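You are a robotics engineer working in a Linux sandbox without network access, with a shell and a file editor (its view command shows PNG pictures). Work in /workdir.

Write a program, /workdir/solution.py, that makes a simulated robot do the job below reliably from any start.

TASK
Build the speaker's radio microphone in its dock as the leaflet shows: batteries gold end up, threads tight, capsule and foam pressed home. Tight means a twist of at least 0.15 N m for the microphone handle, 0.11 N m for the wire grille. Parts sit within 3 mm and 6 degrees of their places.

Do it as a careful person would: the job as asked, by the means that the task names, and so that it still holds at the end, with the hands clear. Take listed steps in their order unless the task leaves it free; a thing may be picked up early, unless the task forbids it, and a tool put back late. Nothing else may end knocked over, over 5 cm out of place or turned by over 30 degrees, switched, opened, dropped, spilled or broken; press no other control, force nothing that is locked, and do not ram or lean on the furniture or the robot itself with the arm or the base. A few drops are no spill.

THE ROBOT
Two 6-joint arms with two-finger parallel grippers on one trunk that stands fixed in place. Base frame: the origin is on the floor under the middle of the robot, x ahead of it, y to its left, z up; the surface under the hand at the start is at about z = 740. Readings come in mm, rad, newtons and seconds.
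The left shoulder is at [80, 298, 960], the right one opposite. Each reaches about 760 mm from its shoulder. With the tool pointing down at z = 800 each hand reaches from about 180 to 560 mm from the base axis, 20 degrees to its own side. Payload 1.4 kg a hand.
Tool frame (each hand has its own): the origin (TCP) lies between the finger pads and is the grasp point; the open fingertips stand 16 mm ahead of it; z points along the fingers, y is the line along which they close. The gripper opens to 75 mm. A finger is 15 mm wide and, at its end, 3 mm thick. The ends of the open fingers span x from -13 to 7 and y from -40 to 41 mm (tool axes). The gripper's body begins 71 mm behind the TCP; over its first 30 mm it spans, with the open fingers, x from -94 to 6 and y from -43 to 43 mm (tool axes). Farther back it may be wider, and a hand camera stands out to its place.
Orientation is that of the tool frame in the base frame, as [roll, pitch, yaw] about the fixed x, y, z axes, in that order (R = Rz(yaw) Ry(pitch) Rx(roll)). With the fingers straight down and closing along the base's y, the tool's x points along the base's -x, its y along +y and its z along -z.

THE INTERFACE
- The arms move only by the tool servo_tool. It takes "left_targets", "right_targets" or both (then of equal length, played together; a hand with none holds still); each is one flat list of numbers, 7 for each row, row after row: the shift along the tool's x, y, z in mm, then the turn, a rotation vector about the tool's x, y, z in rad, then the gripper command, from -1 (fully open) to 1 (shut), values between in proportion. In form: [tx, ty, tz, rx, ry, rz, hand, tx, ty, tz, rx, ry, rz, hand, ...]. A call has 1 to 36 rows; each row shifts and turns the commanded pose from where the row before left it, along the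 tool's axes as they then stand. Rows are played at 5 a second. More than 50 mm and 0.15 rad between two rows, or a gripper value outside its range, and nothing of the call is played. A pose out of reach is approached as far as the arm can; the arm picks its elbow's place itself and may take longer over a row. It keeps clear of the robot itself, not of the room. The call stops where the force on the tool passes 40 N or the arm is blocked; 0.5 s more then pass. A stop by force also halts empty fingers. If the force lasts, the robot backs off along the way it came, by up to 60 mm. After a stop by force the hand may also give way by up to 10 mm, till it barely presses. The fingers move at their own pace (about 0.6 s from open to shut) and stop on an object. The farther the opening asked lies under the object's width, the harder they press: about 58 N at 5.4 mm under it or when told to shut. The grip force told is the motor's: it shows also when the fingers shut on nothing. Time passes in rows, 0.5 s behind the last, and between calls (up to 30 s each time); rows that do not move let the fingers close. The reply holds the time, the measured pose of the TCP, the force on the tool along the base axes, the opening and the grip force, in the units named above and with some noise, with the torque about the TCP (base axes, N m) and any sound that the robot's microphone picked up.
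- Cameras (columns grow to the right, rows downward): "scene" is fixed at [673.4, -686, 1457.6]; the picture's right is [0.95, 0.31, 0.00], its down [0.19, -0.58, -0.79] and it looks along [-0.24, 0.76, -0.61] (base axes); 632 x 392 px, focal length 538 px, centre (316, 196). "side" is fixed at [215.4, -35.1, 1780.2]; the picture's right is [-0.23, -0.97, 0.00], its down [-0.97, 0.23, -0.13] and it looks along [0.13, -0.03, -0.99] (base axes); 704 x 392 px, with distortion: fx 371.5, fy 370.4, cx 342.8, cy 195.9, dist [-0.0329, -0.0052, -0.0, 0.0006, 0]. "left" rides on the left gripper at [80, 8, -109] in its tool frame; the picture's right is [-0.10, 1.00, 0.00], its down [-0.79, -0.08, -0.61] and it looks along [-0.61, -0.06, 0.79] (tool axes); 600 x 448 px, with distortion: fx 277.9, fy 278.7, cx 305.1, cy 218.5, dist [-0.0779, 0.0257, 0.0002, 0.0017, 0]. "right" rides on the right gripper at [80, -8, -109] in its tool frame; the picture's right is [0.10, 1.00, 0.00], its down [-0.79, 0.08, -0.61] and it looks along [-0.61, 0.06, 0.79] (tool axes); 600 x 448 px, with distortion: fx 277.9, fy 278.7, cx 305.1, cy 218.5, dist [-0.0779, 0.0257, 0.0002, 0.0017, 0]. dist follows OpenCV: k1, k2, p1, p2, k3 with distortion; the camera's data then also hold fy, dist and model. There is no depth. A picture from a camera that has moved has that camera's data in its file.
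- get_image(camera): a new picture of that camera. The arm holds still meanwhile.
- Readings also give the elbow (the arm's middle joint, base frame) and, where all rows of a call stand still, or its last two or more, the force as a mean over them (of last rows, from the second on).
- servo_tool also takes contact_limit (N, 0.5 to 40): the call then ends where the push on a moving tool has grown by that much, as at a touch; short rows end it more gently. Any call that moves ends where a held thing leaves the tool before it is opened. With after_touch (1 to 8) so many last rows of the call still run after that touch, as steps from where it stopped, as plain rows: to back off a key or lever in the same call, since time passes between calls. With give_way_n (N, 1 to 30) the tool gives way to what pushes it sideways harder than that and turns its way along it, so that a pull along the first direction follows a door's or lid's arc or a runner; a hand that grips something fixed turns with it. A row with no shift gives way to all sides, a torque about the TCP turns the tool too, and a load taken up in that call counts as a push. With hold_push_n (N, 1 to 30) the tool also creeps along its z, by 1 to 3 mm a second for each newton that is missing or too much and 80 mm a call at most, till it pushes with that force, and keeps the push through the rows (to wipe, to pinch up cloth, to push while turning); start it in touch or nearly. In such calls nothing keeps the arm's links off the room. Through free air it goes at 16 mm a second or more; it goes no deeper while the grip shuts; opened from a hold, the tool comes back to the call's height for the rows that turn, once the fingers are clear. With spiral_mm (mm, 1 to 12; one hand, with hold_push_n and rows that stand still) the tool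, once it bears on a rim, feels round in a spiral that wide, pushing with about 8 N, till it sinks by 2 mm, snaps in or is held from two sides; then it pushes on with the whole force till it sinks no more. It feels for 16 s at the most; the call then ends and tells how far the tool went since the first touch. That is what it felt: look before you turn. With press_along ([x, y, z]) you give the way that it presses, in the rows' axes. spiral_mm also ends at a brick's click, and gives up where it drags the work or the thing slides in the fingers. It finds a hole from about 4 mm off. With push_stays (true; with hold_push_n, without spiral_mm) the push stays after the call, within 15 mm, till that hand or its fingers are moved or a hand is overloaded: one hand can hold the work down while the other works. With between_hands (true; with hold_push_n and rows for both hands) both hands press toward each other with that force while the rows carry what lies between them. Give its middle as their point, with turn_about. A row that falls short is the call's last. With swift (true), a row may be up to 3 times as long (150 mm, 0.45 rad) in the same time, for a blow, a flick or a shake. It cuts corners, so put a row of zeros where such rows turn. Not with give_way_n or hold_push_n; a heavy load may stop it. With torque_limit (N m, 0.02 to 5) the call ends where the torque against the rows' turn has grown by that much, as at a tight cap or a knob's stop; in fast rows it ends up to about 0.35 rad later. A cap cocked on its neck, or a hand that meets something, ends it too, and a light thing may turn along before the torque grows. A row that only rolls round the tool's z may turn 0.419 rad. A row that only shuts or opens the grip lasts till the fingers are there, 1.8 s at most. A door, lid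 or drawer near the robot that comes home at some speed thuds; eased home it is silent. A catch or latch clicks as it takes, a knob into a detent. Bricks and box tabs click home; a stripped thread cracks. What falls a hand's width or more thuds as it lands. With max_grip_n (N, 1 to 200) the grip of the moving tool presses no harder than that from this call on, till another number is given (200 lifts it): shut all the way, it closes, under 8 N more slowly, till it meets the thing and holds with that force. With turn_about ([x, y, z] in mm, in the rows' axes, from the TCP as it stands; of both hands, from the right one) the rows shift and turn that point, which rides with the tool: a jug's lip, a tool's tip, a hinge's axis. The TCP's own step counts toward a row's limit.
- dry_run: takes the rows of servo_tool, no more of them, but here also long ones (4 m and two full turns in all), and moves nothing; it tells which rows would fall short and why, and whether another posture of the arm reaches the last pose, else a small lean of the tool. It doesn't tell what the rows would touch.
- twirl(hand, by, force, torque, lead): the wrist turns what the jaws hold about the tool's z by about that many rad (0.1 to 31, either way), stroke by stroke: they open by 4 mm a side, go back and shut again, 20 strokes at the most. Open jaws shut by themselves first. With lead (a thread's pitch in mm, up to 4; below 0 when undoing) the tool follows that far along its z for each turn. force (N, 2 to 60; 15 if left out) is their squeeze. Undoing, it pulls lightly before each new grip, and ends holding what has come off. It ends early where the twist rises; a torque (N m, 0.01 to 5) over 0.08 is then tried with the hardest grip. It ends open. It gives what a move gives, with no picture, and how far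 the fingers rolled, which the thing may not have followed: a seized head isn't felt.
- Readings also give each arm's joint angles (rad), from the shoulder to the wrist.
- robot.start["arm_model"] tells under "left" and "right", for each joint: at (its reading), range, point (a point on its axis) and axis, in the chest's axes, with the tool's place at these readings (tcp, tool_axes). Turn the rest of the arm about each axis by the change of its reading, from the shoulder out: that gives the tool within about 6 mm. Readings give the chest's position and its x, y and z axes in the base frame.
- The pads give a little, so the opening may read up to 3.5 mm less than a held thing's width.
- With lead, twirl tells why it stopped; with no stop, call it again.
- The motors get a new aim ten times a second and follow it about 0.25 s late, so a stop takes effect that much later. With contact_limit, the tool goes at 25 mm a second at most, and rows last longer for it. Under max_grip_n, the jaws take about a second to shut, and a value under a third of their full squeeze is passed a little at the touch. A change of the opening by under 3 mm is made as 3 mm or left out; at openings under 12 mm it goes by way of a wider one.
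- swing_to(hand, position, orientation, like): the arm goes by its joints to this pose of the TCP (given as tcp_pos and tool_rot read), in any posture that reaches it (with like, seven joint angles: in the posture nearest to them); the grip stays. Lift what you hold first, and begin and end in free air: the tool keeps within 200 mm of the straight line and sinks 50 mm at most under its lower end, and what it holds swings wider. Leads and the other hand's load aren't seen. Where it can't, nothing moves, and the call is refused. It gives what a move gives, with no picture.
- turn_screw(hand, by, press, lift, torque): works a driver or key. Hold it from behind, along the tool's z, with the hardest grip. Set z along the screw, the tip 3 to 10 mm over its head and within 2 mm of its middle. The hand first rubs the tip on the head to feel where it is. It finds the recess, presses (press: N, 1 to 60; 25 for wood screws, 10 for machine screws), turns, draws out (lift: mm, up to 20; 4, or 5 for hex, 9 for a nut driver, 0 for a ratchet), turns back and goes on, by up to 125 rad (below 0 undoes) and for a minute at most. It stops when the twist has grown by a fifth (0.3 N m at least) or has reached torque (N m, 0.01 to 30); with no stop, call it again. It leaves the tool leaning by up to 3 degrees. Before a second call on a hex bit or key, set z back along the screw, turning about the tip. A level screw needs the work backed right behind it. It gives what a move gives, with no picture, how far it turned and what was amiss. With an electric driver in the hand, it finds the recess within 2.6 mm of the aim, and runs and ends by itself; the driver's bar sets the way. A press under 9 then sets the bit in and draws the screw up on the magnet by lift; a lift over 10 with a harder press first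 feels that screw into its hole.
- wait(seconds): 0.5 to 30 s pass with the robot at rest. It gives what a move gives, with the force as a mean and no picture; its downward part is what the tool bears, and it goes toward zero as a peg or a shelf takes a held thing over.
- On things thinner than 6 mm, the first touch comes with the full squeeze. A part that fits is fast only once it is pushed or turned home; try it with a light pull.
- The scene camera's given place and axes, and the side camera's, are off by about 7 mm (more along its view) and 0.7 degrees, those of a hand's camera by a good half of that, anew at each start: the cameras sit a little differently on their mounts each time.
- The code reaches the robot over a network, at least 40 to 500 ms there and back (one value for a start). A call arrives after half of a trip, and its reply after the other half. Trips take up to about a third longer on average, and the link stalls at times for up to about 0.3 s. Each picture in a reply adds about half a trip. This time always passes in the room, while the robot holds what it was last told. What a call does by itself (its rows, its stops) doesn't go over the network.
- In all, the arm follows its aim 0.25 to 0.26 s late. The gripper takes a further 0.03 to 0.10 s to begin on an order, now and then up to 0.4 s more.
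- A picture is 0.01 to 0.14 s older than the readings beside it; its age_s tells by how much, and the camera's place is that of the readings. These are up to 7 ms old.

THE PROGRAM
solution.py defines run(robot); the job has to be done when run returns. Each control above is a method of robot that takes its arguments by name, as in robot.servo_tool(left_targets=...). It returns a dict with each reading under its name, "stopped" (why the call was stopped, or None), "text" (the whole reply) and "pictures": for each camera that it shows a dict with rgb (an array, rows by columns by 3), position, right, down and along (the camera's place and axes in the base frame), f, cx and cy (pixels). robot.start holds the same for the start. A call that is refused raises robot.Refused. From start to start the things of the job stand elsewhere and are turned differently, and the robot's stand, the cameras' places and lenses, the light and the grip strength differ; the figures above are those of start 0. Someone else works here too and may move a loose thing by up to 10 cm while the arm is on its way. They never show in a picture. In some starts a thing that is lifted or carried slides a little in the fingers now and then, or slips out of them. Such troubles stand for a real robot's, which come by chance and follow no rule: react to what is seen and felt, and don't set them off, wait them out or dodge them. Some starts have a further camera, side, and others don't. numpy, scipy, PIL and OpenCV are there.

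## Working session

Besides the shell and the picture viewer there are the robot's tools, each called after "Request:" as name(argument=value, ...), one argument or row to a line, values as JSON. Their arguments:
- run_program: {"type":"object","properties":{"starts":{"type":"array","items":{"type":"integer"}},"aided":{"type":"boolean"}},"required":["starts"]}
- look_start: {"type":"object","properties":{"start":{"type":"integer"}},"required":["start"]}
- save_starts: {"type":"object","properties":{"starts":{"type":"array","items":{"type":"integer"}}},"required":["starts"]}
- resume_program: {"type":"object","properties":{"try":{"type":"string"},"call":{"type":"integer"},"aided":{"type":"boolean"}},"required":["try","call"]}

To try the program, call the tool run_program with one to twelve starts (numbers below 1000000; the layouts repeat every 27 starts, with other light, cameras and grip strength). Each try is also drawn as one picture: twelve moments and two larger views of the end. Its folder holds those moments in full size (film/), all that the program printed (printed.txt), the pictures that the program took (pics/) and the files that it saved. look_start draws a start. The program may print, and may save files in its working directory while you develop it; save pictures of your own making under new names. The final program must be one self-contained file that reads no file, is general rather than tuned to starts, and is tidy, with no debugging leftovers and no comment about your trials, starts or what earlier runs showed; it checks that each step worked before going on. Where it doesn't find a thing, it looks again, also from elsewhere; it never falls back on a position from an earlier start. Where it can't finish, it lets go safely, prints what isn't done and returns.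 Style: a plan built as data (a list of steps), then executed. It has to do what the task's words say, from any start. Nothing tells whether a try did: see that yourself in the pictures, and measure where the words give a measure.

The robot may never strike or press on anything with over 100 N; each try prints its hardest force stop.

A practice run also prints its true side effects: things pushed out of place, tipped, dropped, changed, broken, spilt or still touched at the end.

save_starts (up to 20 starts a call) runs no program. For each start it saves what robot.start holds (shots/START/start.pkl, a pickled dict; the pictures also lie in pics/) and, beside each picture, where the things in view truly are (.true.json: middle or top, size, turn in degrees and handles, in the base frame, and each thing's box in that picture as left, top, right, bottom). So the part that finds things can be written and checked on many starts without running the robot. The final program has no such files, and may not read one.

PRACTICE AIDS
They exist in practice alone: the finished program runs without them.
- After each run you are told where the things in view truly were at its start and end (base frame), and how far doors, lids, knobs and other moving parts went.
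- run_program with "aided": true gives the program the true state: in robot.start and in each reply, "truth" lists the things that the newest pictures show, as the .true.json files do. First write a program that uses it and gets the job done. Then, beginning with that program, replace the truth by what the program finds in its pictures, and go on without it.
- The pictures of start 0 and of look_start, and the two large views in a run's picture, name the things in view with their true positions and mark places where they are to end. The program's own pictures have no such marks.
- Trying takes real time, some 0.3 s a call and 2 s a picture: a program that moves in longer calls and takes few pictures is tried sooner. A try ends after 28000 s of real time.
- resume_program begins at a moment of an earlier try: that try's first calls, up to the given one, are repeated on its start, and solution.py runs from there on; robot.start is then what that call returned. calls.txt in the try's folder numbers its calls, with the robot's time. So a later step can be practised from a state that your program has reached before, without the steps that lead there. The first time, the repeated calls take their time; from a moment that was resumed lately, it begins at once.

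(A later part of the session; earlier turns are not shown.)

```bash
cd /workdir && cat src/a_geo.py src/b_chain.py src/c_shapes.py src/d_picture.py
```

```text
"""Builds the radio microphone in its dock.

The hands' cameras find the parts by fitting their known shapes to the pictures. One Kalman filter holds the poses of
all things together with the errors of the arms' readings, so each picture corrects both. PLAN, at the end, lists the
steps; each is checked by sight and feel, and after a setback the hands are freed, the table is looked over again and
the first step that is not done is taken anew. Lengths are in mm, angles in rad and forces in N; a pose is a 4 by 4
matrix.
"""
from collections import namedtuple

import cv2
import numpy as np
from scipy.spatial.transform import Rotation

TABLE = 740.0
X, Y, Z = np.eye(3)


# ---------------------------------------------------------------- frames

def rot(v):
    v = np.asarray(v, float)
    return Rotation.from_rotvec(v.reshape(-1, 3)).as_matrix().reshape(*v.shape, 3)


def rotvec(R):
    return Rotation.from_matrix(R).as_rotvec()


def frame(p=(0, 0, 0), R=np.eye(3)):
    p, R = np.asarray(p, float), np.asarray(R, float)
    T = np.zeros(np.broadcast_shapes(p.shape[:-1], R.shape[:-2]) + (4, 4))
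    T[..., :3, :3], T[..., :3, 3], T[..., 3, 3] = R, p, 1
    return T


def turn(axis, angle, about=np.zeros(3)):
    R = rot(np.asarray(angle, float)[..., None] * axis)
    return frame(about - R @ about, R)


def inv(T):
    R = np.swapaxes(T[..., :3, :3], -1, -2)
    return frame(-(R @ T[..., :3, 3:])[..., 0], R)


def apply(T, P):
    P = np.asarray(P, float)
    if P.ndim == 1:
        return T[..., :3, :3] @ P + T[..., :3, 3]
    return P @ np.swapaxes(T[..., :3, :3], -1, -2) + T[..., None, :3, 3]


def norm(v):
    return np.linalg.norm(v, axis=-1)


def unit(v):
    return v / (norm(v)[..., None] + 1e-12)


def step(d):
    """The frame that a shift and a rotation vector make."""
    return frame(d[:3], rot(d[3:]))


def unstep(T):
    return np.r_[T[:3, 3], rotvec(T[:3, :3])]


def adjoint(T):
    """Carries a small step from the axes of T into the axes that T is given in."""
    R = T[:3, :3]
    return np.block([[R, np.cross(T[:3, 3], R.T).T], [np.zeros((3, 3)), R]])


def raised(T, by):
    return frame(np.asarray(by, float)[..., None] * Z) @ T


DOWN = turn(Y, np.pi)
SPINS = turn(Z, np.arange(24) * np.pi / 12)
# ---------------------------------------------------------------- arm kinematics

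JOINTS = [0, 1, 3, 4, 5, 6]
STRAIGHT, LEAST_BEND = .24, .52


class Chain:
    """One arm: a swivel, three parallel hinges and a two-axis wrist."""

    def __init__(self, model, chest):
        self.at = np.array(model['at'])[JOINTS]
        self.axes = unit(np.array(model['axis'])[JOINTS])
        self.points = np.array(model['point'])[JOINTS] + chest
        self.low, self.high = np.array(model['range'])[JOINTS].T
        self.low[2] = LEAST_BEND
        self.tool = frame(np.add(model['tcp'], chest), rot(rotvec(np.transpose(model['tool_axes']))))
        self.foot = self.points[0]
        self.wrist = self.points[4] + self.axes[4] * (self.axes[4] @ (self.points[5] - self.points[4]))
        self.plane = frame(self.foot, np.c_[np.cross(self.axes[1], Z), self.axes[1], Z])

    def links(self, q):
        T, out = np.eye(4), []
        for i in range(6):
            T = T @ turn(self.axes[i], q[..., i] - self.at[i], self.points[i])
            out.append(T)
        return out

    def fk(self, q):
        return self.links(q)[-1] @ self.tool

    def twists(self, q):
        """Each joint's motion as a small step in base axes, one column a joint."""
        L = self.links(q)
        return np.array([adjoint(L[i]) @ np.r_[np.cross(self.points[i], self.axes[i]), self.axes[i]]
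                         for i in range(6)]).T

    def weight(self, q):
        """A rough gravity torque on each joint, N m."""
        L, P = self.links(q), self.points
        masses = [(1, (P[1] + P[2]) / 2, 1.5), (2, (P[2] + P[3]) / 2, 1.), (3, P[4], .45), (4, P[5], .4),
                  (5, apply(self.tool, [-35, 0, -90]), .7)]
        tw = self.twists(q)
        torque = np.zeros(6)
        for link, centre, kg in masses:
            rise = (tw[:3] + np.cross(tw[3:].T, apply(L[link], centre)).T)[2]
            torque[:link + 1] -= kg * 9.81e-3 * rise[:link + 1]
        return torque

    def ik(self, T):
        """Joint angles for tool poses, elbow up; not a number where the wrist is out of reach."""
        to_plane = inv(self.plane)
        W = apply(to_plane @ T, apply(inv(self.tool), self.wrist))
        swivel = np.arctan2(W[..., 1], W[..., 0])
        a = self.axes @ self.plane[:3, :3]
        rest = np.c_[a[4], np.cross(a[5], a[4]), a[5]]
        R = (turn(Z, -swivel) @ to_plane @ T @ inv(self.tool) @ self.plane)[..., :3, :3]
        lean = np.arcsin(np.clip(a[5, 1], -1, 1))
        z = R @ a[5]
        side = np.arcsin(np.clip(z[..., 1], -1, 1))
        pitch = (np.arctan2(z[..., 0], z[..., 2]) - np.arctan2(a[5, 0], a[5, 2]) + np.pi) % (2 * np.pi) - np.pi
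        yaw = (side - lean) * np.sign(np.cross(a[4], a[5])[1])
        spin = rest.T @ (turn(a[4], -yaw) @ turn(Y, -pitch))[..., :3, :3] @ R @ rest
        roll = np.arctan2(spin[..., 1, 0], spin[..., 0, 0])
        shoulder, elbow, hinge, wrist = (complex(p[2], p[0]) for p in apply(to_plane, [*self.points[1:4], self.wrist]))
        goal = W[..., 2] + 1j * np.hypot(W[..., 0], W[..., 1]) - (wrist - hinge) * np.exp(1j * pitch) - shoulder
        upper, fore = elbow - shoulder, hinge - elbow
        with np.errstate(invalid='ignore'):
            bend = np.arccos((abs(goal) ** 2 - abs(upper) ** 2 - abs(fore) ** 2) / (2 * abs(upper) * abs(fore)))
        bend = bend - np.angle(fore / upper)
        lift = np.angle(goal * np.conj(upper + fore * np.exp(1j * bend)))
        q = self.at + np.stack([swivel * a[0, 2], lift, bend, pitch - lift - bend, yaw, roll], -1)
        middle = (self.low + self.high) / 2
        return (q - middle + np.pi) % (2 * np.pi) - np.pi + middle

    def room(self, q):
        """How far the joints are from their nearest stop, rad."""
        return np.nan_to_num(np.minimum(q - self.low, self.high - q).min(-1), nan=-1.)
# ---------------------------------------------------------------- shapes

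OTHER, WOOD, GREY, YELLOW, GREEN, BROWN, BLACK = range(7)


class Convex:
    """A convex solid spanned by a stack of polygons. Each edge keeps the normals of its two faces."""

    def __init__(self, rings, hollow=False):
        V = np.array(rings, float)
        W = np.roll(V, -1, 1)
        n = V.shape[1]
        side = unit(np.cross(W[1:] - V[:-1], V[1:] - W[:-1]))
        self.normals = np.vstack([side.reshape(-1, 3), -Z, Z])
        self.offsets = (self.normals * np.vstack([V[:-1].reshape(-1, 3), V[0, 0], V[-1, 0]])).sum(1)
        self.points = V.reshape(-1, 3)
        wall = -side if hollow else side
        faces = np.concatenate([np.tile(-Z, (1, n, 1)), wall, np.tile(Z, (1, n, 1))])
        groups = [(V, W, faces[:-1], faces[1:]), (V[:-1], V[1:], wall, np.roll(wall, 1, 1))]
        self.edges = np.concatenate([np.stack(g, 2).reshape(-1, 4, 3) for g in groups])
        low, high = self.points.min(0), self.points.max(0)
        self.middle, self.half, self.round = (low + high) / 2, (high - low) / 2, n > 4

    def span(self, eye, rays, margin):
        """The stretch of each ray that lies inside."""
        a, b = self.offsets + margin - self.normals @ eye, rays @ self.normals.T
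        t = a / np.where(np.abs(b) < 1e-9, 1e-9, b)
        return np.maximum(np.where(b < 0, t, 0).max(1), 0), np.minimum(np.where(b >= 0, t, 1).min(1), 1)

    def gap(self, P):
        """Distance to the enclosing cylinder or box."""
        d = np.abs(P - self.middle)
        if self.round:
            out = np.hypot(d[..., 0], d[..., 1]) - self.half[0]
        else:
            out = np.maximum(d[..., 0] - self.half[0], d[..., 1] - self.half[1])
        up = d[..., 2] - self.half[2]
        return np.hypot(np.maximum(out, 0), np.maximum(up, 0)) + np.minimum(np.maximum(out, up), 0)


def lathe(profile, n=40, x=0., hollow=False):
    a = (np.arange(n) + .5) * 2 * np.pi / n
    grow = 1 + (np.pi / n) ** 2 / 3 * (n > 6)
    return Convex([np.c_[x + grow * r * np.cos(a), grow * r * np.sin(a), np.full(n, z)] for r, z in profile], hollow)


def tube(r, z0, z1):
    return lathe([(r, z0), (r, z1)])


def bore(r, z0, z1, x=0.):
    return lathe([(r, z0), (r, z1)], 32, x, True)


def loft(levels, hollow=False):
    return Convex([[(x0, y0, z), (x1, y0, z), (x1, y1, z), (x0, y1, z)] for x0, x1, y0, y1, z in levels], hollow)


def block(w, d, z0, z1, x=0., hollow=False):
    return loft([(x - w / 2, x + w / 2, -d / 2, d / 2, z) for z in (z0, z1)], hollow)


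def dome(r, z0, height):
    return [(max(r * np.cos(a), .3), z0 + height * np.sin(a)) for a in np.linspace(0, np.pi / 2, 9)]


def rounded(r, z0, z1, fillet):
    """A cylinder with its upper edge rounded off."""
    arc = np.linspace(0, np.pi / 2, 4)
    return lathe([(r, z0), *zip(r - fillet * (1 - np.cos(arc)), z1 - fillet * (1 - np.sin(arc)))])


def stripe(r, z):
    """A change of colour round a wall."""
    edges = tube(r, z, z + 1).edges[:40].copy()
    edges[:, 2] = edges[:, 3]
    edges[:, 3] *= .5
    return edges


def sole(r):
    """A circle on the foot, which shows from below only."""
    edges = tube(r, 0, 1).edges[:40].copy()
    edges[:, 3] = .5 * edges[:, 2]
    return edges


class Shape:
    """Solids less holes, upright on the origin. It looks the same `folds` times in a turn; 0 is round.

    `unseen` solids show no dependable edges, and `vague` is the share by which its size may mislead.
    `paint` lists its colours from the foot up, each with the height at which it begins. A `ball` does not show its
    tilt. The `weight` is given where the arm feels it.
    """

    def __init__(self, solids, holes=(), lines=(), folds=0, unseen=(), vague=.006, paint=((0, GREY),), ball=False,
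                 weight=0.):
        self.edges = np.concatenate([c.edges for c in (*solids, *holes)] + list(lines))
        solids = [*solids, *unseen]
        self.solids, self.holes, self.folds = solids, holes, folds
        self.vague, self.ball, self.weight = vague, ball, weight
        self.levels, self.colours = (np.array(column) for column in zip(*paint))
        self.sharp = (self.edges[:, 2] * self.edges[:, 3]).sum(1) < .8
        self.points = np.vstack([c.points for c in solids])
        self.middle = (self.points.min(0) + self.points.max(0)) / 2
        self.size = norm(self.points - self.middle).max()
        self.height, self.radius = self.points[:, 2].max(), norm(self.points[:, :2]).max()
        ring = turn(Z, np.arange(12) * np.pi / 6)[:, :3, 0]
        self.skin = np.vstack([c.middle + ring * c.half + t * c.half[2] * Z for c in solids
                               for t in np.linspace(-1, 1, int(c.half[2] / 12) + 2)])

    def gap(self, P):
        return np.min([c.gap(P) for c in self.solids], 0)

    def hides(self, eye, P, margin=-.05):
        rays, depth = P - eye, np.zeros(len(P))
        gaps = [h.span(eye, rays, -margin) for h in self.holes]
        for solid in self.solids:
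            a, b = solid.span(eye, rays, margin)
            depth += np.maximum(b - a, 0)
            for c, d in gaps:
                depth -= np.maximum(np.minimum(b, d) - np.maximum(a, c), 0)
        return depth * norm(rays) > .3

    def colour(self, eye, P, up):
        """The colour that the eye meets on its way to each point; on a ball it is a reflection, and goes by `up`."""
        spans = [solid.span(eye, P - eye, 0) for solid in self.solids]
        met = eye + np.min([np.where(a < b, a, 1) for a, b in spans], 0)[:, None] * (P - eye)
        heights = self.middle[2] + (met - self.middle) @ (up if self.ball else Z)
        return self.colours[np.searchsorted(self.levels[1:], heights)]

    def outline(self, eye, spacing):
        """Points on the edges that the eye sees, the edges' directions, and which of them are contours."""
        A, B, n1, n2 = self.edges.transpose(1, 0, 2)
        f1, f2 = ((eye - A) * n1).sum(1) > 0, ((eye - A) * n2).sum(1) > 0
        shown = (f1 != f2) | (self.sharp & f1)
        A, D, contour = A[shown], (B - A)[shown], (f1 != f2)[shown]
        run = np.r_[0, np.cumsum(norm(np.cross(D, unit(A - eye))))]
        s = np.arange(spacing / 2, run[-1], spacing)
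        k = np.searchsorted(run, s) - 1
        P = A[k] + D[k] * ((s - run[k]) / (run[k + 1] - run[k]))[:, None]
        keep = ~self.hides(eye, P)
        return P[keep], unit(D[k[keep]]), contour[k[keep]]


def finger(side):
    levels = [(-94, 7, 3.6, 30, -71), (-64.96, 6.95, 3.64, 23.32, -50),
              (-28.37, 6.58, .69, 7.53, -11.31), (-5.74, 6.6, -.04, 2.76, 15.2)]
    levels = [(x0, x1, *sorted((side * y0, side * y1)), z) for x0, x1, y0, y1, z in levels]
    return Shape([loft(levels[i:i + 2]) for i in range(3)], folds=1)


SHAPES = {
    'dock': Shape([lathe([(55.9, 0), (55.9, 11.1), (55.4, 13.2), (34, 17.7)], 56), lathe([(34, 17.7), (29.8, 29.7)])],
                  [block(24.3, 16.4, 8, 29.7, hollow=True)], folds=2, weight=8.9),
    'barrel': Shape([block(23.2, 15.3, 0, 21.6), tube(18, 21.6, 66.6), tube(16.63, 66.6, 76.8)],
                    [bore(7.04, 40, 76.8, x) for x in (-7.98, 7.98)], folds=2),
    'battery': Shape([tube(6.71, 0, 48.6), tube(2.6, 48.6, 50)], lines=[stripe(6.71, 34.6)], vague=.02,
                     paint=[(0, OTHER), (.1, GREEN), (34.6, YELLOW), (48.4, OTHER)]),
    'handle': Shape([lathe([(18.45, 0), (19.05, 78.1)]), tube(15.05, 78.1, 104.6)],
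                    [bore(5.9, 95, 104.6), bore(17.2, 0, 40)], vague=.01, weight=1.2),
    'six-sided ring': Shape([lathe([(25.43, 0), (25.43, 8.1)], 6)], [bore(15.87, 0, 8.1)], folds=6, vague=.03),
    'channel ring': Shape([tube(19.87, 0, 7.7)], [bore(16.02, 0, 7.7)], vague=.01, paint=[(0, GREEN)]),
    'capsule': Shape([tube(5.83, 0, 8.2), rounded(11.24, 8.2, 30, .8), rounded(9.2, 30, 32.3, 1.2)], vague=.02,
                     paint=[(0, YELLOW), (28.5, OTHER), (30.05, BLACK)]),
    'grille': Shape([lathe(dome(23.7, 28.6, 23.3), 32)], lines=[stripe(23.8, 26.7), sole(18), sole(15.6)], vague=.04,
                    unseen=[tube(18.8, 0, 12.6), lathe([(18, 12.6), (21.7, 18.7), (23.2, 24.6), (23.6, 28.6)], 32)],
                    paint=[(0, OTHER), (33, GREY)], ball=True),
    'foam': Shape([lathe([(29, 0), *dome(29.47, 22.9, 25)], 32)], vague=.03, paint=[(0, YELLOW)], ball=True),
    'cell holder': Shape([block(150, 59.9, 0, 25.4)], folds=2, paint=[(0, BROWN)]),
    'capsule holder': Shape([block(43.7, 43.7, 0, 15.5)], [bore(6.6, 5, 15.5)], folds=4, paint=[(0, BROWN)]),
}
SOCKET = Shape([], SHAPES['dock'].holes, folds=2, unseen=SHAPES['dock'].solids)
FINGERS = {side: finger(side) for side in (-1, 1)}
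PALM = Shape([block(100, 86, -101, -71, -44), lathe([(30, -200), (30, -101)], 12, -44)], folds=1)
# ---------------------------------------------------------------- pictures

OPPONENT = np.array([[.4, .4, .4], [.85, -.85, 0], [.5, .5, -1]], np.float32)
WOOD_HUE = np.array([.22, .46])
LIKENESS = np.eye(7)
LIKENESS[[GREEN, GREY, YELLOW, YELLOW, BROWN], [OTHER, OTHER, OTHER, WOOD, WOOD]] = .8, .5, .5, .45, .3
LIKENESS[BLACK, [OTHER, GREY, WOOD, BROWN]] = 1, 1, .6, .6


def classify(rgb, woods):
    """Each pixel's colour class, judged by log(red / green) and log(green / blue) against those of the table.

    `woods` collects the table's hue in this camera's pictures, and stands in where a picture does not show the table.
    """
    light = np.log(cv2.GaussianBlur(rgb.astype(np.float32), (0, 0), .8) + 8)
    hue, wood = light[..., :2] - light[..., 1:], WOOD_HUE
    for radius in (.25, .15, .1):
        near = hue[norm((hue - wood) * [1.5, 1]) < radius]
        wood = np.median(near, 0) if len(near) > 12000 else wood
    woods.append(wood)
    if len(woods) > 4 and norm(wood - np.median(woods, 0)) > .1:
        wood = np.median(woods, 0)
    a, b = np.moveaxis(hue - wood, -1, 0)
    return np.select([(a < -.42) & (b > -.1), (b > .3) & (a > -.3), (b < -.27) & (b > -.8) & (np.abs(a + .2) < .17),
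                      (a - .3 * b > .11) & (b > -.35), (a - .3 * b > -.1) & (b > -.22)],
                     [GREEN, YELLOW, GREY, BROWN, WOOD], OTHER).astype(np.uint8)


class Picture:
    def __init__(self, data, woods):
        self.rgb = data['rgb']
        self.focal = np.array([data['f'], data.get('fy', data['f'])])
        self.centre = np.array([data['cx'], data['cy']]) - .5
        self.lens = np.array(data.get('dist', np.zeros(5)), float)
        self.size = np.array(self.rgb.shape[1::-1])
        self.tones = cv2.GaussianBlur(self.rgb.astype(np.float32) @ OPPONENT.T, (0, 0), .7)
        self.gain = np.sqrt(130 / (self.tones[..., 0] + 10))
        self.classes, self.slants = classify(self.rgb, woods), None

    def pixel(self, P):
        depth = np.maximum(P[..., 2], 1.)
        x, y = P[..., 0] / depth, P[..., 1] / depth
        k1, k2, p1, p2, k3 = self.lens
        r = np.minimum(x * x + y * y, 3.)
        d = 1 + r * (k1 + r * (k2 + r * k3))
        return self.centre + self.focal * np.stack([x * d + 2 * p1 * x * y + p2 * (r + 2 * x * x),
                                                    y * d + 2 * p2 * x * y + p1 * (r + 2 * y * y)], -1)

    def ray(self, uv):
        P = np.concatenate([(uv - self.centre) / self.focal, np.ones_like(uv[..., :1])], -1)
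        for _ in range(6):
            P[..., :2] += (uv - self.pixel(P)) / self.focal
        return P

    def inside(self, uv, rim=3):
        return ((uv > rim) & (uv < self.size - 1 - rim)).all(-1)

    def flow(self, M, P):
        """How the pixels of a thing's points move with a small step of that thing: points by 2 by 6."""
        Q = apply(M, P)
        G = (self.pixel(Q[:, None] + .05 * M[:3, :3].T) - self.pixel(Q)[:, None]).transpose(0, 2, 1) / .05
        return np.concatenate([G, np.cross(P[:, None], G)], 2)

    @staticmethod
    def sample(image, uv):
        uv = uv.astype(np.float32)
        return cv2.remap(image, uv[..., 0], uv[..., 1], cv2.INTER_LINEAR, borderMode=cv2.BORDER_REPLICATE)

    def class_at(self, uv):
        u, v = np.moveaxis(np.clip(np.round(uv), 0, self.size - 1).astype(int), -1, 0)
        return self.classes[v, u]

    def find_edges(self, uv, normals, reach):
        """Along each normal, the offset of the most telling colour step, and its strength; it counts more in shade."""
        s = np.arange(-reach - 1.5, reach + 1.51, .5)
        line = uv[:, None] + s[:, None] * normals[:, None]
        along = (normals[:, ::-1] * [1, -1])[:, None]
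        profile = sum(self.sample(self.tones, line + k * along) for k in (-1, 0, 1)) / 3
        g = norm(profile[:, 2:] - profile[:, :-2])
        peak = (g[:, 1:-1] >= g[:, :-2]) & (g[:, 1:-1] > g[:, 2:])
        merit = np.sqrt(g[:, 1:-1]) * peak * np.exp(-.5 * (s[2:-2] / (.6 * reach)) ** 2)
        i, k = np.arange(len(uv)), merit.argmax(1) + 1
        a, b, c = g[i, k - 1], g[i, k], g[i, k + 1]
        offset = s[k + 1] + .25 * np.clip((a - c) / np.minimum(a - 2 * b + c, -1e-6), -1, 1)
        return offset, b * (merit.max(1) > 0) * self.sample(self.gain, line)[i, k + 1]

    def match(self, uv, normals, reach):
        """How well an outline fits the picture's edges at each shift of up to `reach` pixels."""
        if self.slants is None:
            gx, gy = (cv2.Sobel(self.tones, -1, *order) * self.gain[..., None] / 8 for order in ((1, 0), (0, 1)))
            xx, xy, yy = (gx * gx).sum(2), (gx * gy).sum(2), (gy * gy).sum(2)
            total = xx + yy + 1e-6
            shares = [(np.cos(a) ** 2 * xx + np.sin(2 * a) * xy + np.sin(a) ** 2 * yy) / total
                      for a in np.arange(12) * np.pi / 12]
            self.slants = np.array([cv2.GaussianBlur((share ** 4 * np.sqrt(total / (total + 36))).astype(np.float32),
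                                                     (0, 0), .8) for share in shares])
        slant = np.round(np.arctan2(normals[:, 1], normals[:, 0]) * 12 / np.pi).astype(int) % 12
        s = np.arange(-reach, reach + 1)
        u, v = (np.clip(np.round(uv[:, [i]]).astype(int) + s, 0, self.size[i] - 1) for i in (0, 1))
        return self.slants[slant[:, None, None], v[:, :, None], u[:, None, :]].mean(0)
```

```bash
cd /workdir && cat src/e_belief.py src/f_arm.py
```

```text
# ---------------------------------------------------------------- what is where

class Belief:
    """One Kalman filter over the arms' reading errors, the cameras' mounts and the poses of all things."""

    def __init__(self):
        self.cov, self.members = np.zeros((0, 0)), []

    def enrol(self, member, count):
        self.cov = np.pad(self.cov, (0, count))
        self.members.append(member)
        return slice(len(self.cov) - count, len(self.cov))

    def snapshot(self):
        return self.cov.copy(), [dict(vars(member)) for member in self.members]

    def restore(self, snapshot):
        self.cov = snapshot[0].copy()
        for member, fields in zip(self.members, snapshot[1]):
            vars(member).update(fields)

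    def relation(self, thing, other):
        """How a change of the state steps the thing, in its own axes, against the other."""
        J = thing.jacobian() - (other.jacobian() if other else 0)
        return adjoint(inv(thing.world())) @ J

    def doubt(self, thing, other):
        H = self.relation(thing, other)
        return H @ self.cov @ H.T

    def fuse(self, H, information, pull):
        PH = self.cov @ H.T
        gain = PH @ np.linalg.inv(np.eye(len(H)) + information @ H @ PH)
        self.cov = self.cov - gain @ information @ PH.T
        self.cov = (self.cov + self.cov.T) / 2
        for member in self.members:
            member.correct(gain @ pull)


class Thing:
    """A rigid thing with a pose on its parent: a hand, another thing, or None for the room."""

    def __init__(self, belief, name, shape=None, pose=None, parent=None):
        self.belief, self.name, self.shape, self.pose, self.parent = belief, name, shape, pose, parent
        self.slot = belief.enrol(self, 6)
        self.seat, self.turned, self.snapped, self.done, self.sighted = None, 0., False, False, False
        self.stops, self.failed_grasps = [], []

    @property
    def stacked(self):
        return isinstance(self.parent, Thing)

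    @property
    def held(self):
        return self.parent is not None and not self.stacked

    @property
    def known(self):
        return self.pose is not None and (not self.stacked or self.parent.known)

    def world(self):
        return self.parent.world() @ self.pose if self.parent else self.pose

    def middle(self):
        return apply(self.world(), self.shape.middle)

    def jacobian(self):
        J = self.parent.jacobian() if self.parent else np.zeros((6, len(self.belief.cov)))
        J[:, self.slot] += adjoint(self.world())
        return J

    def correct(self, change):
        if self.pose is not None:
            self.pose = self.pose @ step(change[self.slot])

    def put(self, parent, pose, sigma, axes=None):
        self.parent, self.pose, self.sighted = parent, pose, False
        self.belief.cov[self.slot] = self.belief.cov[:, self.slot] = 0
        self.loosen(self.spread(sigma, axes))

    def spread(self, sigma, axes=None):
        """The covariance of shifts and turns about `axes`, a frame on the parent; by default the thing's own."""
        A = np.eye(6) if axes is None else adjoint(inv(self.pose) @ axes)
        return A * np.square(sigma) @ A.T

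    def loosen(self, spread):
        self.belief.cov[self.slot, self.slot] += spread

    def play(self):
        """How the thing may have shifted unnoticed: pushed over the table, or slid in the fingers."""
        if self.parent is None:
            return self.spread([3, 3, 0, 0, 0, .06], frame(self.middle()))
        if self.stacked:
            return self.spread([.7, .7, .5, .005, .005, .1])
        up = self.parent.world()[2]
        return (self.spread(np.r_[1.5, 0, 1.5, np.multiply([.01, .08, .02], not self.shape.ball)], frame())
                + self.spread([0, 0, 2.5, 0, 0, 0], turn(Y, np.arctan2(up[0], up[2]))))

    def lay(self, pose, spread, twist):
        """Takes the thing to rest on the table near that pose."""
        lean = .003 + .2 * abs(pose[2, 2]) * norm(pose[:2, 2])
        self.put(None, pose, [spread, spread, .2, lean, lean, twist], frame(apply(pose, self.shape.middle)))
        self.loosen(self.spread([0, 0, 0, 0, 0, .3 * (abs(pose[2, 2]) < .5)]))


Outline = namedtuple('Outline', 'points pixels normals flow contour share')
Fit = namedtuple('Fit', 'step information pull score share count')


class View:
    """A picture from a hand's camera, laid over the belief."""

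    def __init__(self, picture, camera, bodies):
        self.picture, self.camera, self.bodies, self.belief = picture, camera, bodies, camera.belief
        self.reading, self.seen = camera.parent.reading, {}

    def placed(self, thing):
        return inv(self.camera.world()) @ thing.world()

    def blockers(self, shape, M, own=None):
        """The other bodies that may stand in the line of sight to a shape."""
        to_camera, middle, found = inv(self.camera.world()), apply(M, shape.middle), []
        for body in self.bodies:
            if body is not own and body.known:
                B = to_camera @ body.world()
                c = apply(B, body.shape.middle)
                t = np.clip(c @ middle / (middle @ middle), 0, 1)
                if norm(c - t * middle) < body.shape.size + t * shape.size + 10:
                    found.append((body.shape, inv(B)))
        return found

    def setting(self, thing):
        M = self.placed(thing)
        return thing.shape, M, self.blockers(thing.shape, M, thing)

    def hidden(self, P, blockers):
        out = np.zeros(len(P), bool)
        for shape, M in blockers:
            out |= shape.hides(M[:3, 3], apply(M, P), 1.)
        return out

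    def outline(self, shape, M, blockers, spacing=2.5):
        pic, middle = self.picture, apply(M, shape.middle)
        if middle[2] < 50 or not pic.inside(pic.pixel(middle), -shape.size * pic.focal[0] / middle[2]):
            return None
        P, D, contour = shape.outline(inv(M)[:3, 3], spacing * middle[2] / pic.focal[0])
        if shape in FINGERS.values():
            keep = contour & (P[:, 2] > -38) & ((np.abs(D[:, 2]) > .1) | (P[:, 2] > 0))
            P, D, contour = P[keep], D[keep], contour[keep]
        uv = pic.pixel(apply(M, P))
        keep = pic.inside(uv) & ~self.hidden(apply(M, P), blockers)
        if keep.sum() < 8:
            return None
        P, D, uv = P[keep], D[keep], uv[keep]
        normals = unit(pic.pixel(apply(M, P + .1 * D)) - uv)[:, ::-1] * [-1, 1]
        flow = (pic.flow(M, P) * normals[:, :, None]).sum(1)
        flow[:, 5] *= shape.folds > 0
        return Outline(P, uv, normals, flow, contour[keep], keep.mean())

    def search(self, pixels, normals, doubt):
        """The likeliest shift of an outline whose place in the picture has that covariance."""
        reach = int(min(3.5 * np.sqrt(np.linalg.eigvalsh(doubt)[1]) + 2, 60))
        shifts = np.stack(np.meshgrid(*[np.arange(-reach, reach + 1)] * 2), -1)
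        distance = (shifts @ np.linalg.inv(doubt + np.eye(2)) * shifts).sum(-1)
        score = self.picture.match(pixels, normals, reach) * (1 - np.minimum(distance, 100) / 100)
        return shifts.reshape(-1, 2)[score.argmax()].astype(float), score.max()

    def align(self, things):
        """Turns a camera that is still poorly known till all outlines fit at once."""
        things = [t for t in things if t.known and self.outline(*self.setting(t), 8)]
        if len(things) < 2:
            return
        anchor = min(things, key=lambda t: np.trace(self.belief.doubt(t, self.camera)[3:5, 3:5]))
        M = self.placed(anchor)
        G = self.picture.flow(M, anchor.shape.middle[None])[0]
        doubt = G @ self.belief.doubt(anchor, self.camera) @ G.T
        if np.trace(doubt) < 2 * 4 ** 2:
            return
        best, best_score, settings = None, 0, [self.setting(t) for t in things]
        for roll in np.radians(np.arange(-8, 8.1, 2)):
            C = turn(Z, roll)
            for wide in (doubt, 9 * np.eye(2)):
                lines = [o for o in (self.outline(shape, C @ M, blockers, 7) for shape, M, blockers in settings) if o]
                if not lines:
                    break
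                pixels = np.vstack([o.pixels for o in lines])
                shift, score = self.search(pixels, np.vstack([o.normals for o in lines]), wide)
                a, b = unit(self.picture.ray(pixels.mean(0) + np.array([0 * shift, shift])))
                C = frame(R=rot(np.cross(a, b))) @ C
            if lines and score > best_score:
                best, best_score = C, score
        if best_score > .2:
            goals = [self.picture.pixel(apply(best @ self.placed(t), t.shape.middle)) for t in things]
            for thing, goal in zip(things, goals):
                self.pin(thing, goal, 6)

    def pin(self, thing, pixel, sigma):
        """Fuses where in the picture the middle of a thing is."""
        M, middle = self.placed(thing), thing.shape.middle
        H = self.picture.flow(M, middle[None])[0] @ self.belief.relation(thing, self.camera)
        self.belief.fuse(H, np.eye(2) / sigma ** 2, (pixel - self.picture.pixel(apply(M, middle))) / sigma ** 2)

    def colouring(self, shape, M, blockers, pixels):
        """The share of a shape's picture, within those outline pixels, that has the right colour."""
        uv = np.stack(np.meshgrid(*np.linspace(pixels.min(0), pixels.max(0), 18).T), -1).reshape(-1, 2)
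        rays, depth, eye = self.picture.ray(uv), apply(M, shape.middle)[2], inv(M)[:3, 3]
        P = apply(inv(M), rays * (depth + 3 * shape.size))
        wanted = shape.colour(eye, P, (self.camera.world() @ M)[2, :3])
        shown = shape.hides(eye, P, -.8) & ~self.hidden(rays * (depth - shape.size / 2), blockers) & (wanted != OTHER)
        return (LIKENESS[wanted, self.picture.class_at(uv)][shown].sum() + 2) / (shown.sum() + 3)

    def fit(self, thing, play=0.):
        """Fits the thing's edges to the picture, from where the belief has it."""
        doubt = self.belief.doubt(thing, self.camera) + play
        return self.fit_shape(*self.setting(thing), doubt, by_colour=not thing.held)

    def fit_shape(self, shape, M, blockers, S, by_colour=True):
        """Fits a shape that stands at M before the camera, give or take the covariance S."""
        line = self.outline(shape, M, blockers)
        if line is None:
            return None
        G = self.picture.flow(M, line.points.mean(0)[None])[0]
        doubt, d = G @ S @ G.T, np.zeros(6)
        if np.trace(doubt) > 2:
            d = S @ G.T @ np.linalg.solve(doubt + .1 * np.eye(2), self.search(line.pixels, line.normals, doubt)[0])
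        unsure = np.sqrt((line.flow @ S * line.flow).sum(1).max())
        for reach in (5, 4, 3, 3, 2, 2)[0 if unsure > 2 else 3:]:
            line = self.outline(shape, M @ step(d), blockers)
            if line is None:
                return None
            offset, strength = self.picture.find_edges(line.pixels, line.normals, reach)
            goal = offset + line.flow @ d
            for _ in range(3):
                miss = goal - line.flow @ d
                weight = 4 * strength ** 2 / (strength ** 2 + 25) / (1 + (miss / (.2 * reach)) ** 2)
                information, pull = line.flow.T * weight @ line.flow, line.flow.T @ (weight * goal)
                d = S @ np.linalg.solve(np.eye(6) + information @ S, pull)
        hits = (np.abs(goal - line.flow @ d) < .8) * strength ** 2 / (strength ** 2 + 16)
        colour = self.colouring(shape, M @ step(d), blockers, line.pixels) if by_colour else 1
        score = np.average(hits, weights=1. + 2 * line.contour) * min(colour / .65, 1)
        return Fit(d, information, pull, score, line.share, len(hits))

    def adopt(self, thing, fit):
        """Fuses a fit, allowing for the errors that all edges of a thing share."""
        M = self.placed(thing)
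        middle = apply(M, thing.shape.middle)
        mm = .12 * norm(middle) / self.picture.focal[0]
        angle = mm / min(thing.shape.size, 1.5 * thing.shape.radius)
        sight = M[:3, :3].T @ unit(middle)
        shared = np.diag([mm] * 3 + [angle] * 3) ** 2
        shared[:3, :3] += np.outer(sight, sight) * ((1.5 * angle + thing.shape.vague) * norm(middle)) ** 2
        A = adjoint(frame(thing.shape.middle))
        soften = np.linalg.inv(np.eye(6) + fit.information @ A @ shared @ A.T)
        self.belief.fuse(self.belief.relation(thing, self.camera), soften @ fit.information, soften @ fit.pull)

    def track(self, thing):
        """Fuses the thing's place in this picture if it is recognised, even if it has shifted a little.

        A load looks the same in every picture, so it is news only the first time and when it has slid.
        """
        fit, news = self.fit(thing), not (thing.held and thing.sighted)
        if fit and fit.score < .75:
            shifted = self.fit(thing, thing.play())
            if shifted and shifted.score > max(fit.score + .12, .5):
                thing.loosen(thing.play())
                fit, news = shifted, True
        if news and fit and fit.score > .45 and fit.count > 20:
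            self.adopt(thing, fit)
            thing.sighted = True
        self.seen[thing] = fit

    def shows(self, thing, share=.5):
        """Tells whether enough of the thing lay in sight to judge it by."""
        fit = self.seen.get(thing)
        return bool(fit) and fit.count > 20 and fit.share > share
# ---------------------------------------------------------------- an arm and its hand

MOUNTS = {'left': frame([80.2, 8., -109.4], rot([-.4963, -.5472, 1.6014])),
          'right': frame([80.2, -7.9, -108.4], rot([-.5334, -.4836, 1.4152]))}
FULL_OPENING = 75.
MOST_SAG = .18
DEAD_BAND = np.array([3, 13, 4, 2, 3.5, 4.5]) * 1e-3
STIFFNESS = np.array([80, 80, 80, 10, 10, 10])
OFFSET_DOUBT = np.array([12, 15, 15, 60, 25, 45]) * 1e-3
SAG, SAG_DOUBT = np.array([0, 1, 1, 8, 8, 0]) * 1e-3, np.array([0, 2, 3, 6, 6, 6]) * 1e-3
SLOP = np.array([1.8, 1, 1, 1.5, 1.5, 2]) * 1e-3
LEANS = frame(R=rot([size * axis for size in (0, .015, .03, .06, .1, .15, .22, .3)
                     for axis in (*turn(Z, np.arange(8) * np.pi / 4)[:, :3, 0], Z, -Z)]))


class Setback(Exception):
    """An attempt failed in a way that another attempt may mend."""


def hand_balls(opening):
    """Spheres that fill the hand, in tool axes: x, y, z, radius."""
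    balls = [(x, y, -86, 16) for x in (-79, -56, -32, -9) for y in (-28, 0, 28)]
    balls += [(-44, 0, -120, 31), (-44, 0, -160, 34), (86, 0, -117, 24)] + [(x, 0, -120, 8) for x in (5, 25, 45)]
    for z, back, inner, r in ((13.7, -5.7, 0, 1.5), (7, -12, .2, 2.1), (-1, -19, .4, 2.7), (-11, -28, .7, 3.5),
                              (-22, -39, 1.5, 5), (-35, -51, 2.5, 7), (-50, -70, 3.6, 10), (-63, -94, 3.6, 13)):
        for x in np.linspace(back + r, 6.7 - r, 2 if z > 10 else 3 if z > -5 else 4):
            balls += [(x, side * (opening / 2 + inner + r), z, r) for side in (-1, 1)]
    return np.array(balls, float)


class Arm:
    """Joint angles `q` here are the links' true angles; `reading` is what the motors tell."""

    def __init__(self, name, start, belief):
        self.name, self.belief, self.side = name, belief, 1 if name == 'left' else -1
        self.chain = Chain(start['arm_model'][name], start['chest position'])
        self.base = Thing(belief, 'base')
        self.base.put(None, frame(self.chain.foot), [12, 10, 6, .008, .012, .002])
        self.slot = belief.enrol(self, 18)
        belief.cov[self.slot, self.slot] = np.diag(np.r_[OFFSET_DOUBT, SAG_DOUBT, SLOP] ** 2)
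        self.errors, self.usual_weight = np.r_[np.zeros(6), SAG, np.zeros(6)], self.chain.weight(self.chain.at)
        self.camera = Thing(belief, 'camera')
        self.camera.put(self, MOUNTS[name], [2.5, 2.5, 4.5, .005, .005, .005])
        self.fingers = {side: Thing(belief, 'finger', shape, frame(), self) for side, shape in FINGERS.items()}
        self.palm = Thing(belief, 'palm', PALM, frame(), self)
        self.reading, self.camera_offsets, self.woods = self.chain.at, [], []
        self.load, self.grip, self.opening = None, None, FULL_OPENING
        self.read(start)
        self.has_crept(start['pictures'][name])
        self.aim, self.lag, self.droop, self.adrift = self.reading, np.zeros(6), np.zeros(6), False

    def read(self, reply):
        name = self.name
        self.width, self.force = reply[name + '_gripper_width'], np.array(reply[name + '_force'])
        self.twist = reply[name + '_ft_torque'][2]
        self.told = frame(reply[name + '_tcp_pos'], Rotation.from_euler('xyz', reply[name + '_tool_rot']).as_matrix())
        for side, thing in self.fingers.items():
            thing.pose = frame([0, side * self.width / 2, 0])
        joints, finer = np.array(reply[name + '_joint angles'])[JOINTS], self.chain.ik(self.told)
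        self.moved_to(finer if np.abs(finer - joints).max() < .01 else joints)

    def holds(self):
        """Tells whether the fingers stand about as far apart as what they were shut on is wide."""
        return -self.grip.give < self.width - self.grip.width < 5

    def miss(self, goal):
        """How far the hand is off a goal; with a load it is the foot of that which counts, and less so its height."""
        if self.load:
            return norm(unstep(inv(goal @ self.load.pose) @ self.load.world()) * [1, 1, .4, 45, 45, 25])
        return norm(unstep(inv(goal) @ self.pose) * [1, 1, 1, 60, 60, 40])

    def has_crept(self, data):
        """Tells from the camera's place whether the arm has crept since the last reading."""
        axes = rot(rotvec(np.transpose([data['right'], data['down'], data['along']])))
        told = frame(data['position'], axes) @ inv(MOUNTS[self.name])
        self.camera_offsets.append((told - self.told)[:3, 3])
        told = frame(-np.median(self.camera_offsets, 0)) @ told
        return norm(unstep(inv(self.told) @ told) * [1, 1, 1, 150, 150, 150]) > 1.3

    def moved_to(self, reading):
        """The slop in the joints is drawn anew, the more so the farther they went."""
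        keep, slop = np.ones(len(self.belief.cov)), np.arange(self.slot.stop - 6, self.slot.stop)
        moved = np.abs(reading - self.reading).max()
        keep[slop] = np.exp(-moved / .4 - min(moved / .05, .15))
        self.errors = self.errors * keep[self.slot]
        self.belief.cov *= np.outer(keep, keep)
        self.belief.cov[slop, slop] += (1 - keep[slop] ** 2) * SLOP ** 2
        self.reading, self.weight = reading, self.chain.weight(reading) - self.usual_weight
        self.correct(np.zeros(len(keep)))

    def error(self, weight):
        return self.errors[:6] + self.errors[6:12] * weight + self.errors[12:]

    def correct(self, change):
        self.errors = self.errors + change[self.slot]
        self.q = self.reading + self.error(self.weight)
        self.stand = self.base.pose @ frame(-self.chain.foot)
        self.pose, self.twists = self.fk(self.q), adjoint(self.stand) @ self.chain.twists(self.q)

    def world(self):
        return self.pose

    def jacobian(self):
        J = self.base.jacobian()
        J[:, self.slot] = np.c_[self.twists, self.twists * self.weight, self.twists]
        return J

    def fk(self, q):
        return self.stand @ self.chain.fk(q)

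    def ik(self, T):
        return self.chain.ik(inv(self.stand) @ T)

    def room(self, q):
        return self.chain.room(q - self.errors[:6])

    def reach(self, T):
        """The joint angles for a tool pose, which is leant a little if it lies just out of reach."""
        q = self.ik(frame(T[:3, 3]) @ LEANS @ frame(R=T[:3, :3]))
        fine = self.room(q) > .005
        if not fine.any():
            raise Setback(f'the {self.name} hand does not reach')
        return q[fine.argmax()]

    def balls(self, q, opening):
        """Centres of the spheres that fill the hand and the links, and their radii."""
        chain, hand = self.chain, hand_balls(opening)
        L, P = [self.stand @ T for T in chain.links(q)], chain.points
        limbs = [(3, chain.wrist + 62 * chain.axes[4], 42), (3, P[3], 52)]
        limbs += [(2, P[2] + t * (P[3] - P[2]), 42) for t in (0, .25, .5, .75)]
        limbs += [(1, P[1] + t * (P[2] - P[1]), 42) for t in (-.15, .1, .35, .6)]
        centres = np.concatenate([apply(L[5] @ chain.tool, hand[:, :3]),
                                  np.stack([apply(L[k], c) for k, c, _ in limbs], -2)], -2)
        return centres, np.r_[hand[:, 3], [r for _, _, r in limbs]]

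    def load_points(self):
        return apply(self.load.pose, self.load.shape.skin) if self.load else None

    def sag(self, q, weight):
        """The angle by which the hand sinks under that weight, N."""
        L, P = self.chain.links(q), self.chain.points
        tcp = (L[5] @ self.chain.tool)[..., :3, 3]
        return weight * sum(norm((tcp - apply(L[i], P[i]))[..., :2]) / STIFFNESS[i] for i in (1, 2, 3)) / 1000

    def burden(self):
        return self.load.shape.weight if self.load else 0

    def has_only_sagged(self, goal):
        """Stretched far out, the arm may count as blocked though it hangs freely near its goal."""
        return np.abs(goal - self.q).max() < .05 and norm(self.force) < 5

    def halt(self):
        """After a stop the command stands where the arm stood, and the arm has since sunk under what it bears."""
        self.aim, self.adrift = self.reading + self.strain(self.reading, 0 * Z) * (self.force[2] < -5), True

    def strain(self, q, push):
        """How far the aims must lie off the joints to bear the load and to push with that force, N."""
        tool = self.chain.fk(q)
        pose, middle = (tool @ self.load.pose, self.load.shape.middle) if self.load else (tool, np.zeros(3))
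        lift = self.burden() * Z
        wrench = np.r_[lift + push, np.cross(apply(pose, middle), lift) + np.cross(pose[:3, 3], push)]
        return self.chain.twists(q).T @ wrench / 1000 / STIFFNESS

    def aims(self, path, pace=1., push=0.):
        """The motors' aims, row by row, along a path of joint angles, with friction and droop allowed for.

        `push` is a force downward, or a force vector for each point of the path. The straighter the elbow, the
        longer the arm creeps on, so the last aim is held for that long.
        """
        out, at, lag = [], self.reading, self.lag
        pushes = np.broadcast_to(push if np.ndim(push) else -push * Z, (len(path), 3))
        for q, push in zip(path, pushes):
            goal = q - self.error(self.chain.weight(q) - self.usual_weight)
            lag = np.where(np.abs(goal - at) > .0025, DEAD_BAND * np.sign(goal - at), lag)
            first, last = out[-1] if out else self.aim, goal + lag + self.droop + self.strain(goal, push)
            T = self.chain.fk(np.linspace(first, last, 9))
            shift = norm(np.diff(T[:, :3, 3], axis=0)).max() * 8
            angle = norm(rotvec((inv(T[:-1]) @ T[1:])[:, :3, :3])).max() * 8
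            out += list(np.linspace(first, last, int(max(shift / 40, angle / .135) / pace) + 2)[1:])
            at = goal
        creep = int(min(1.2 / (at[2] - STRAIGHT) ** 2 - .8, 12))
        return np.array(out + out[-1:] * creep), lag

    def rows(self, poses):
        grip = float(np.clip(1 - 2 * self.opening / FULL_OPENING, -1, 1))
        return [[*map(float, unstep(inv(a) @ b)), grip] for a, b in zip(poses, poses[1:])]
```

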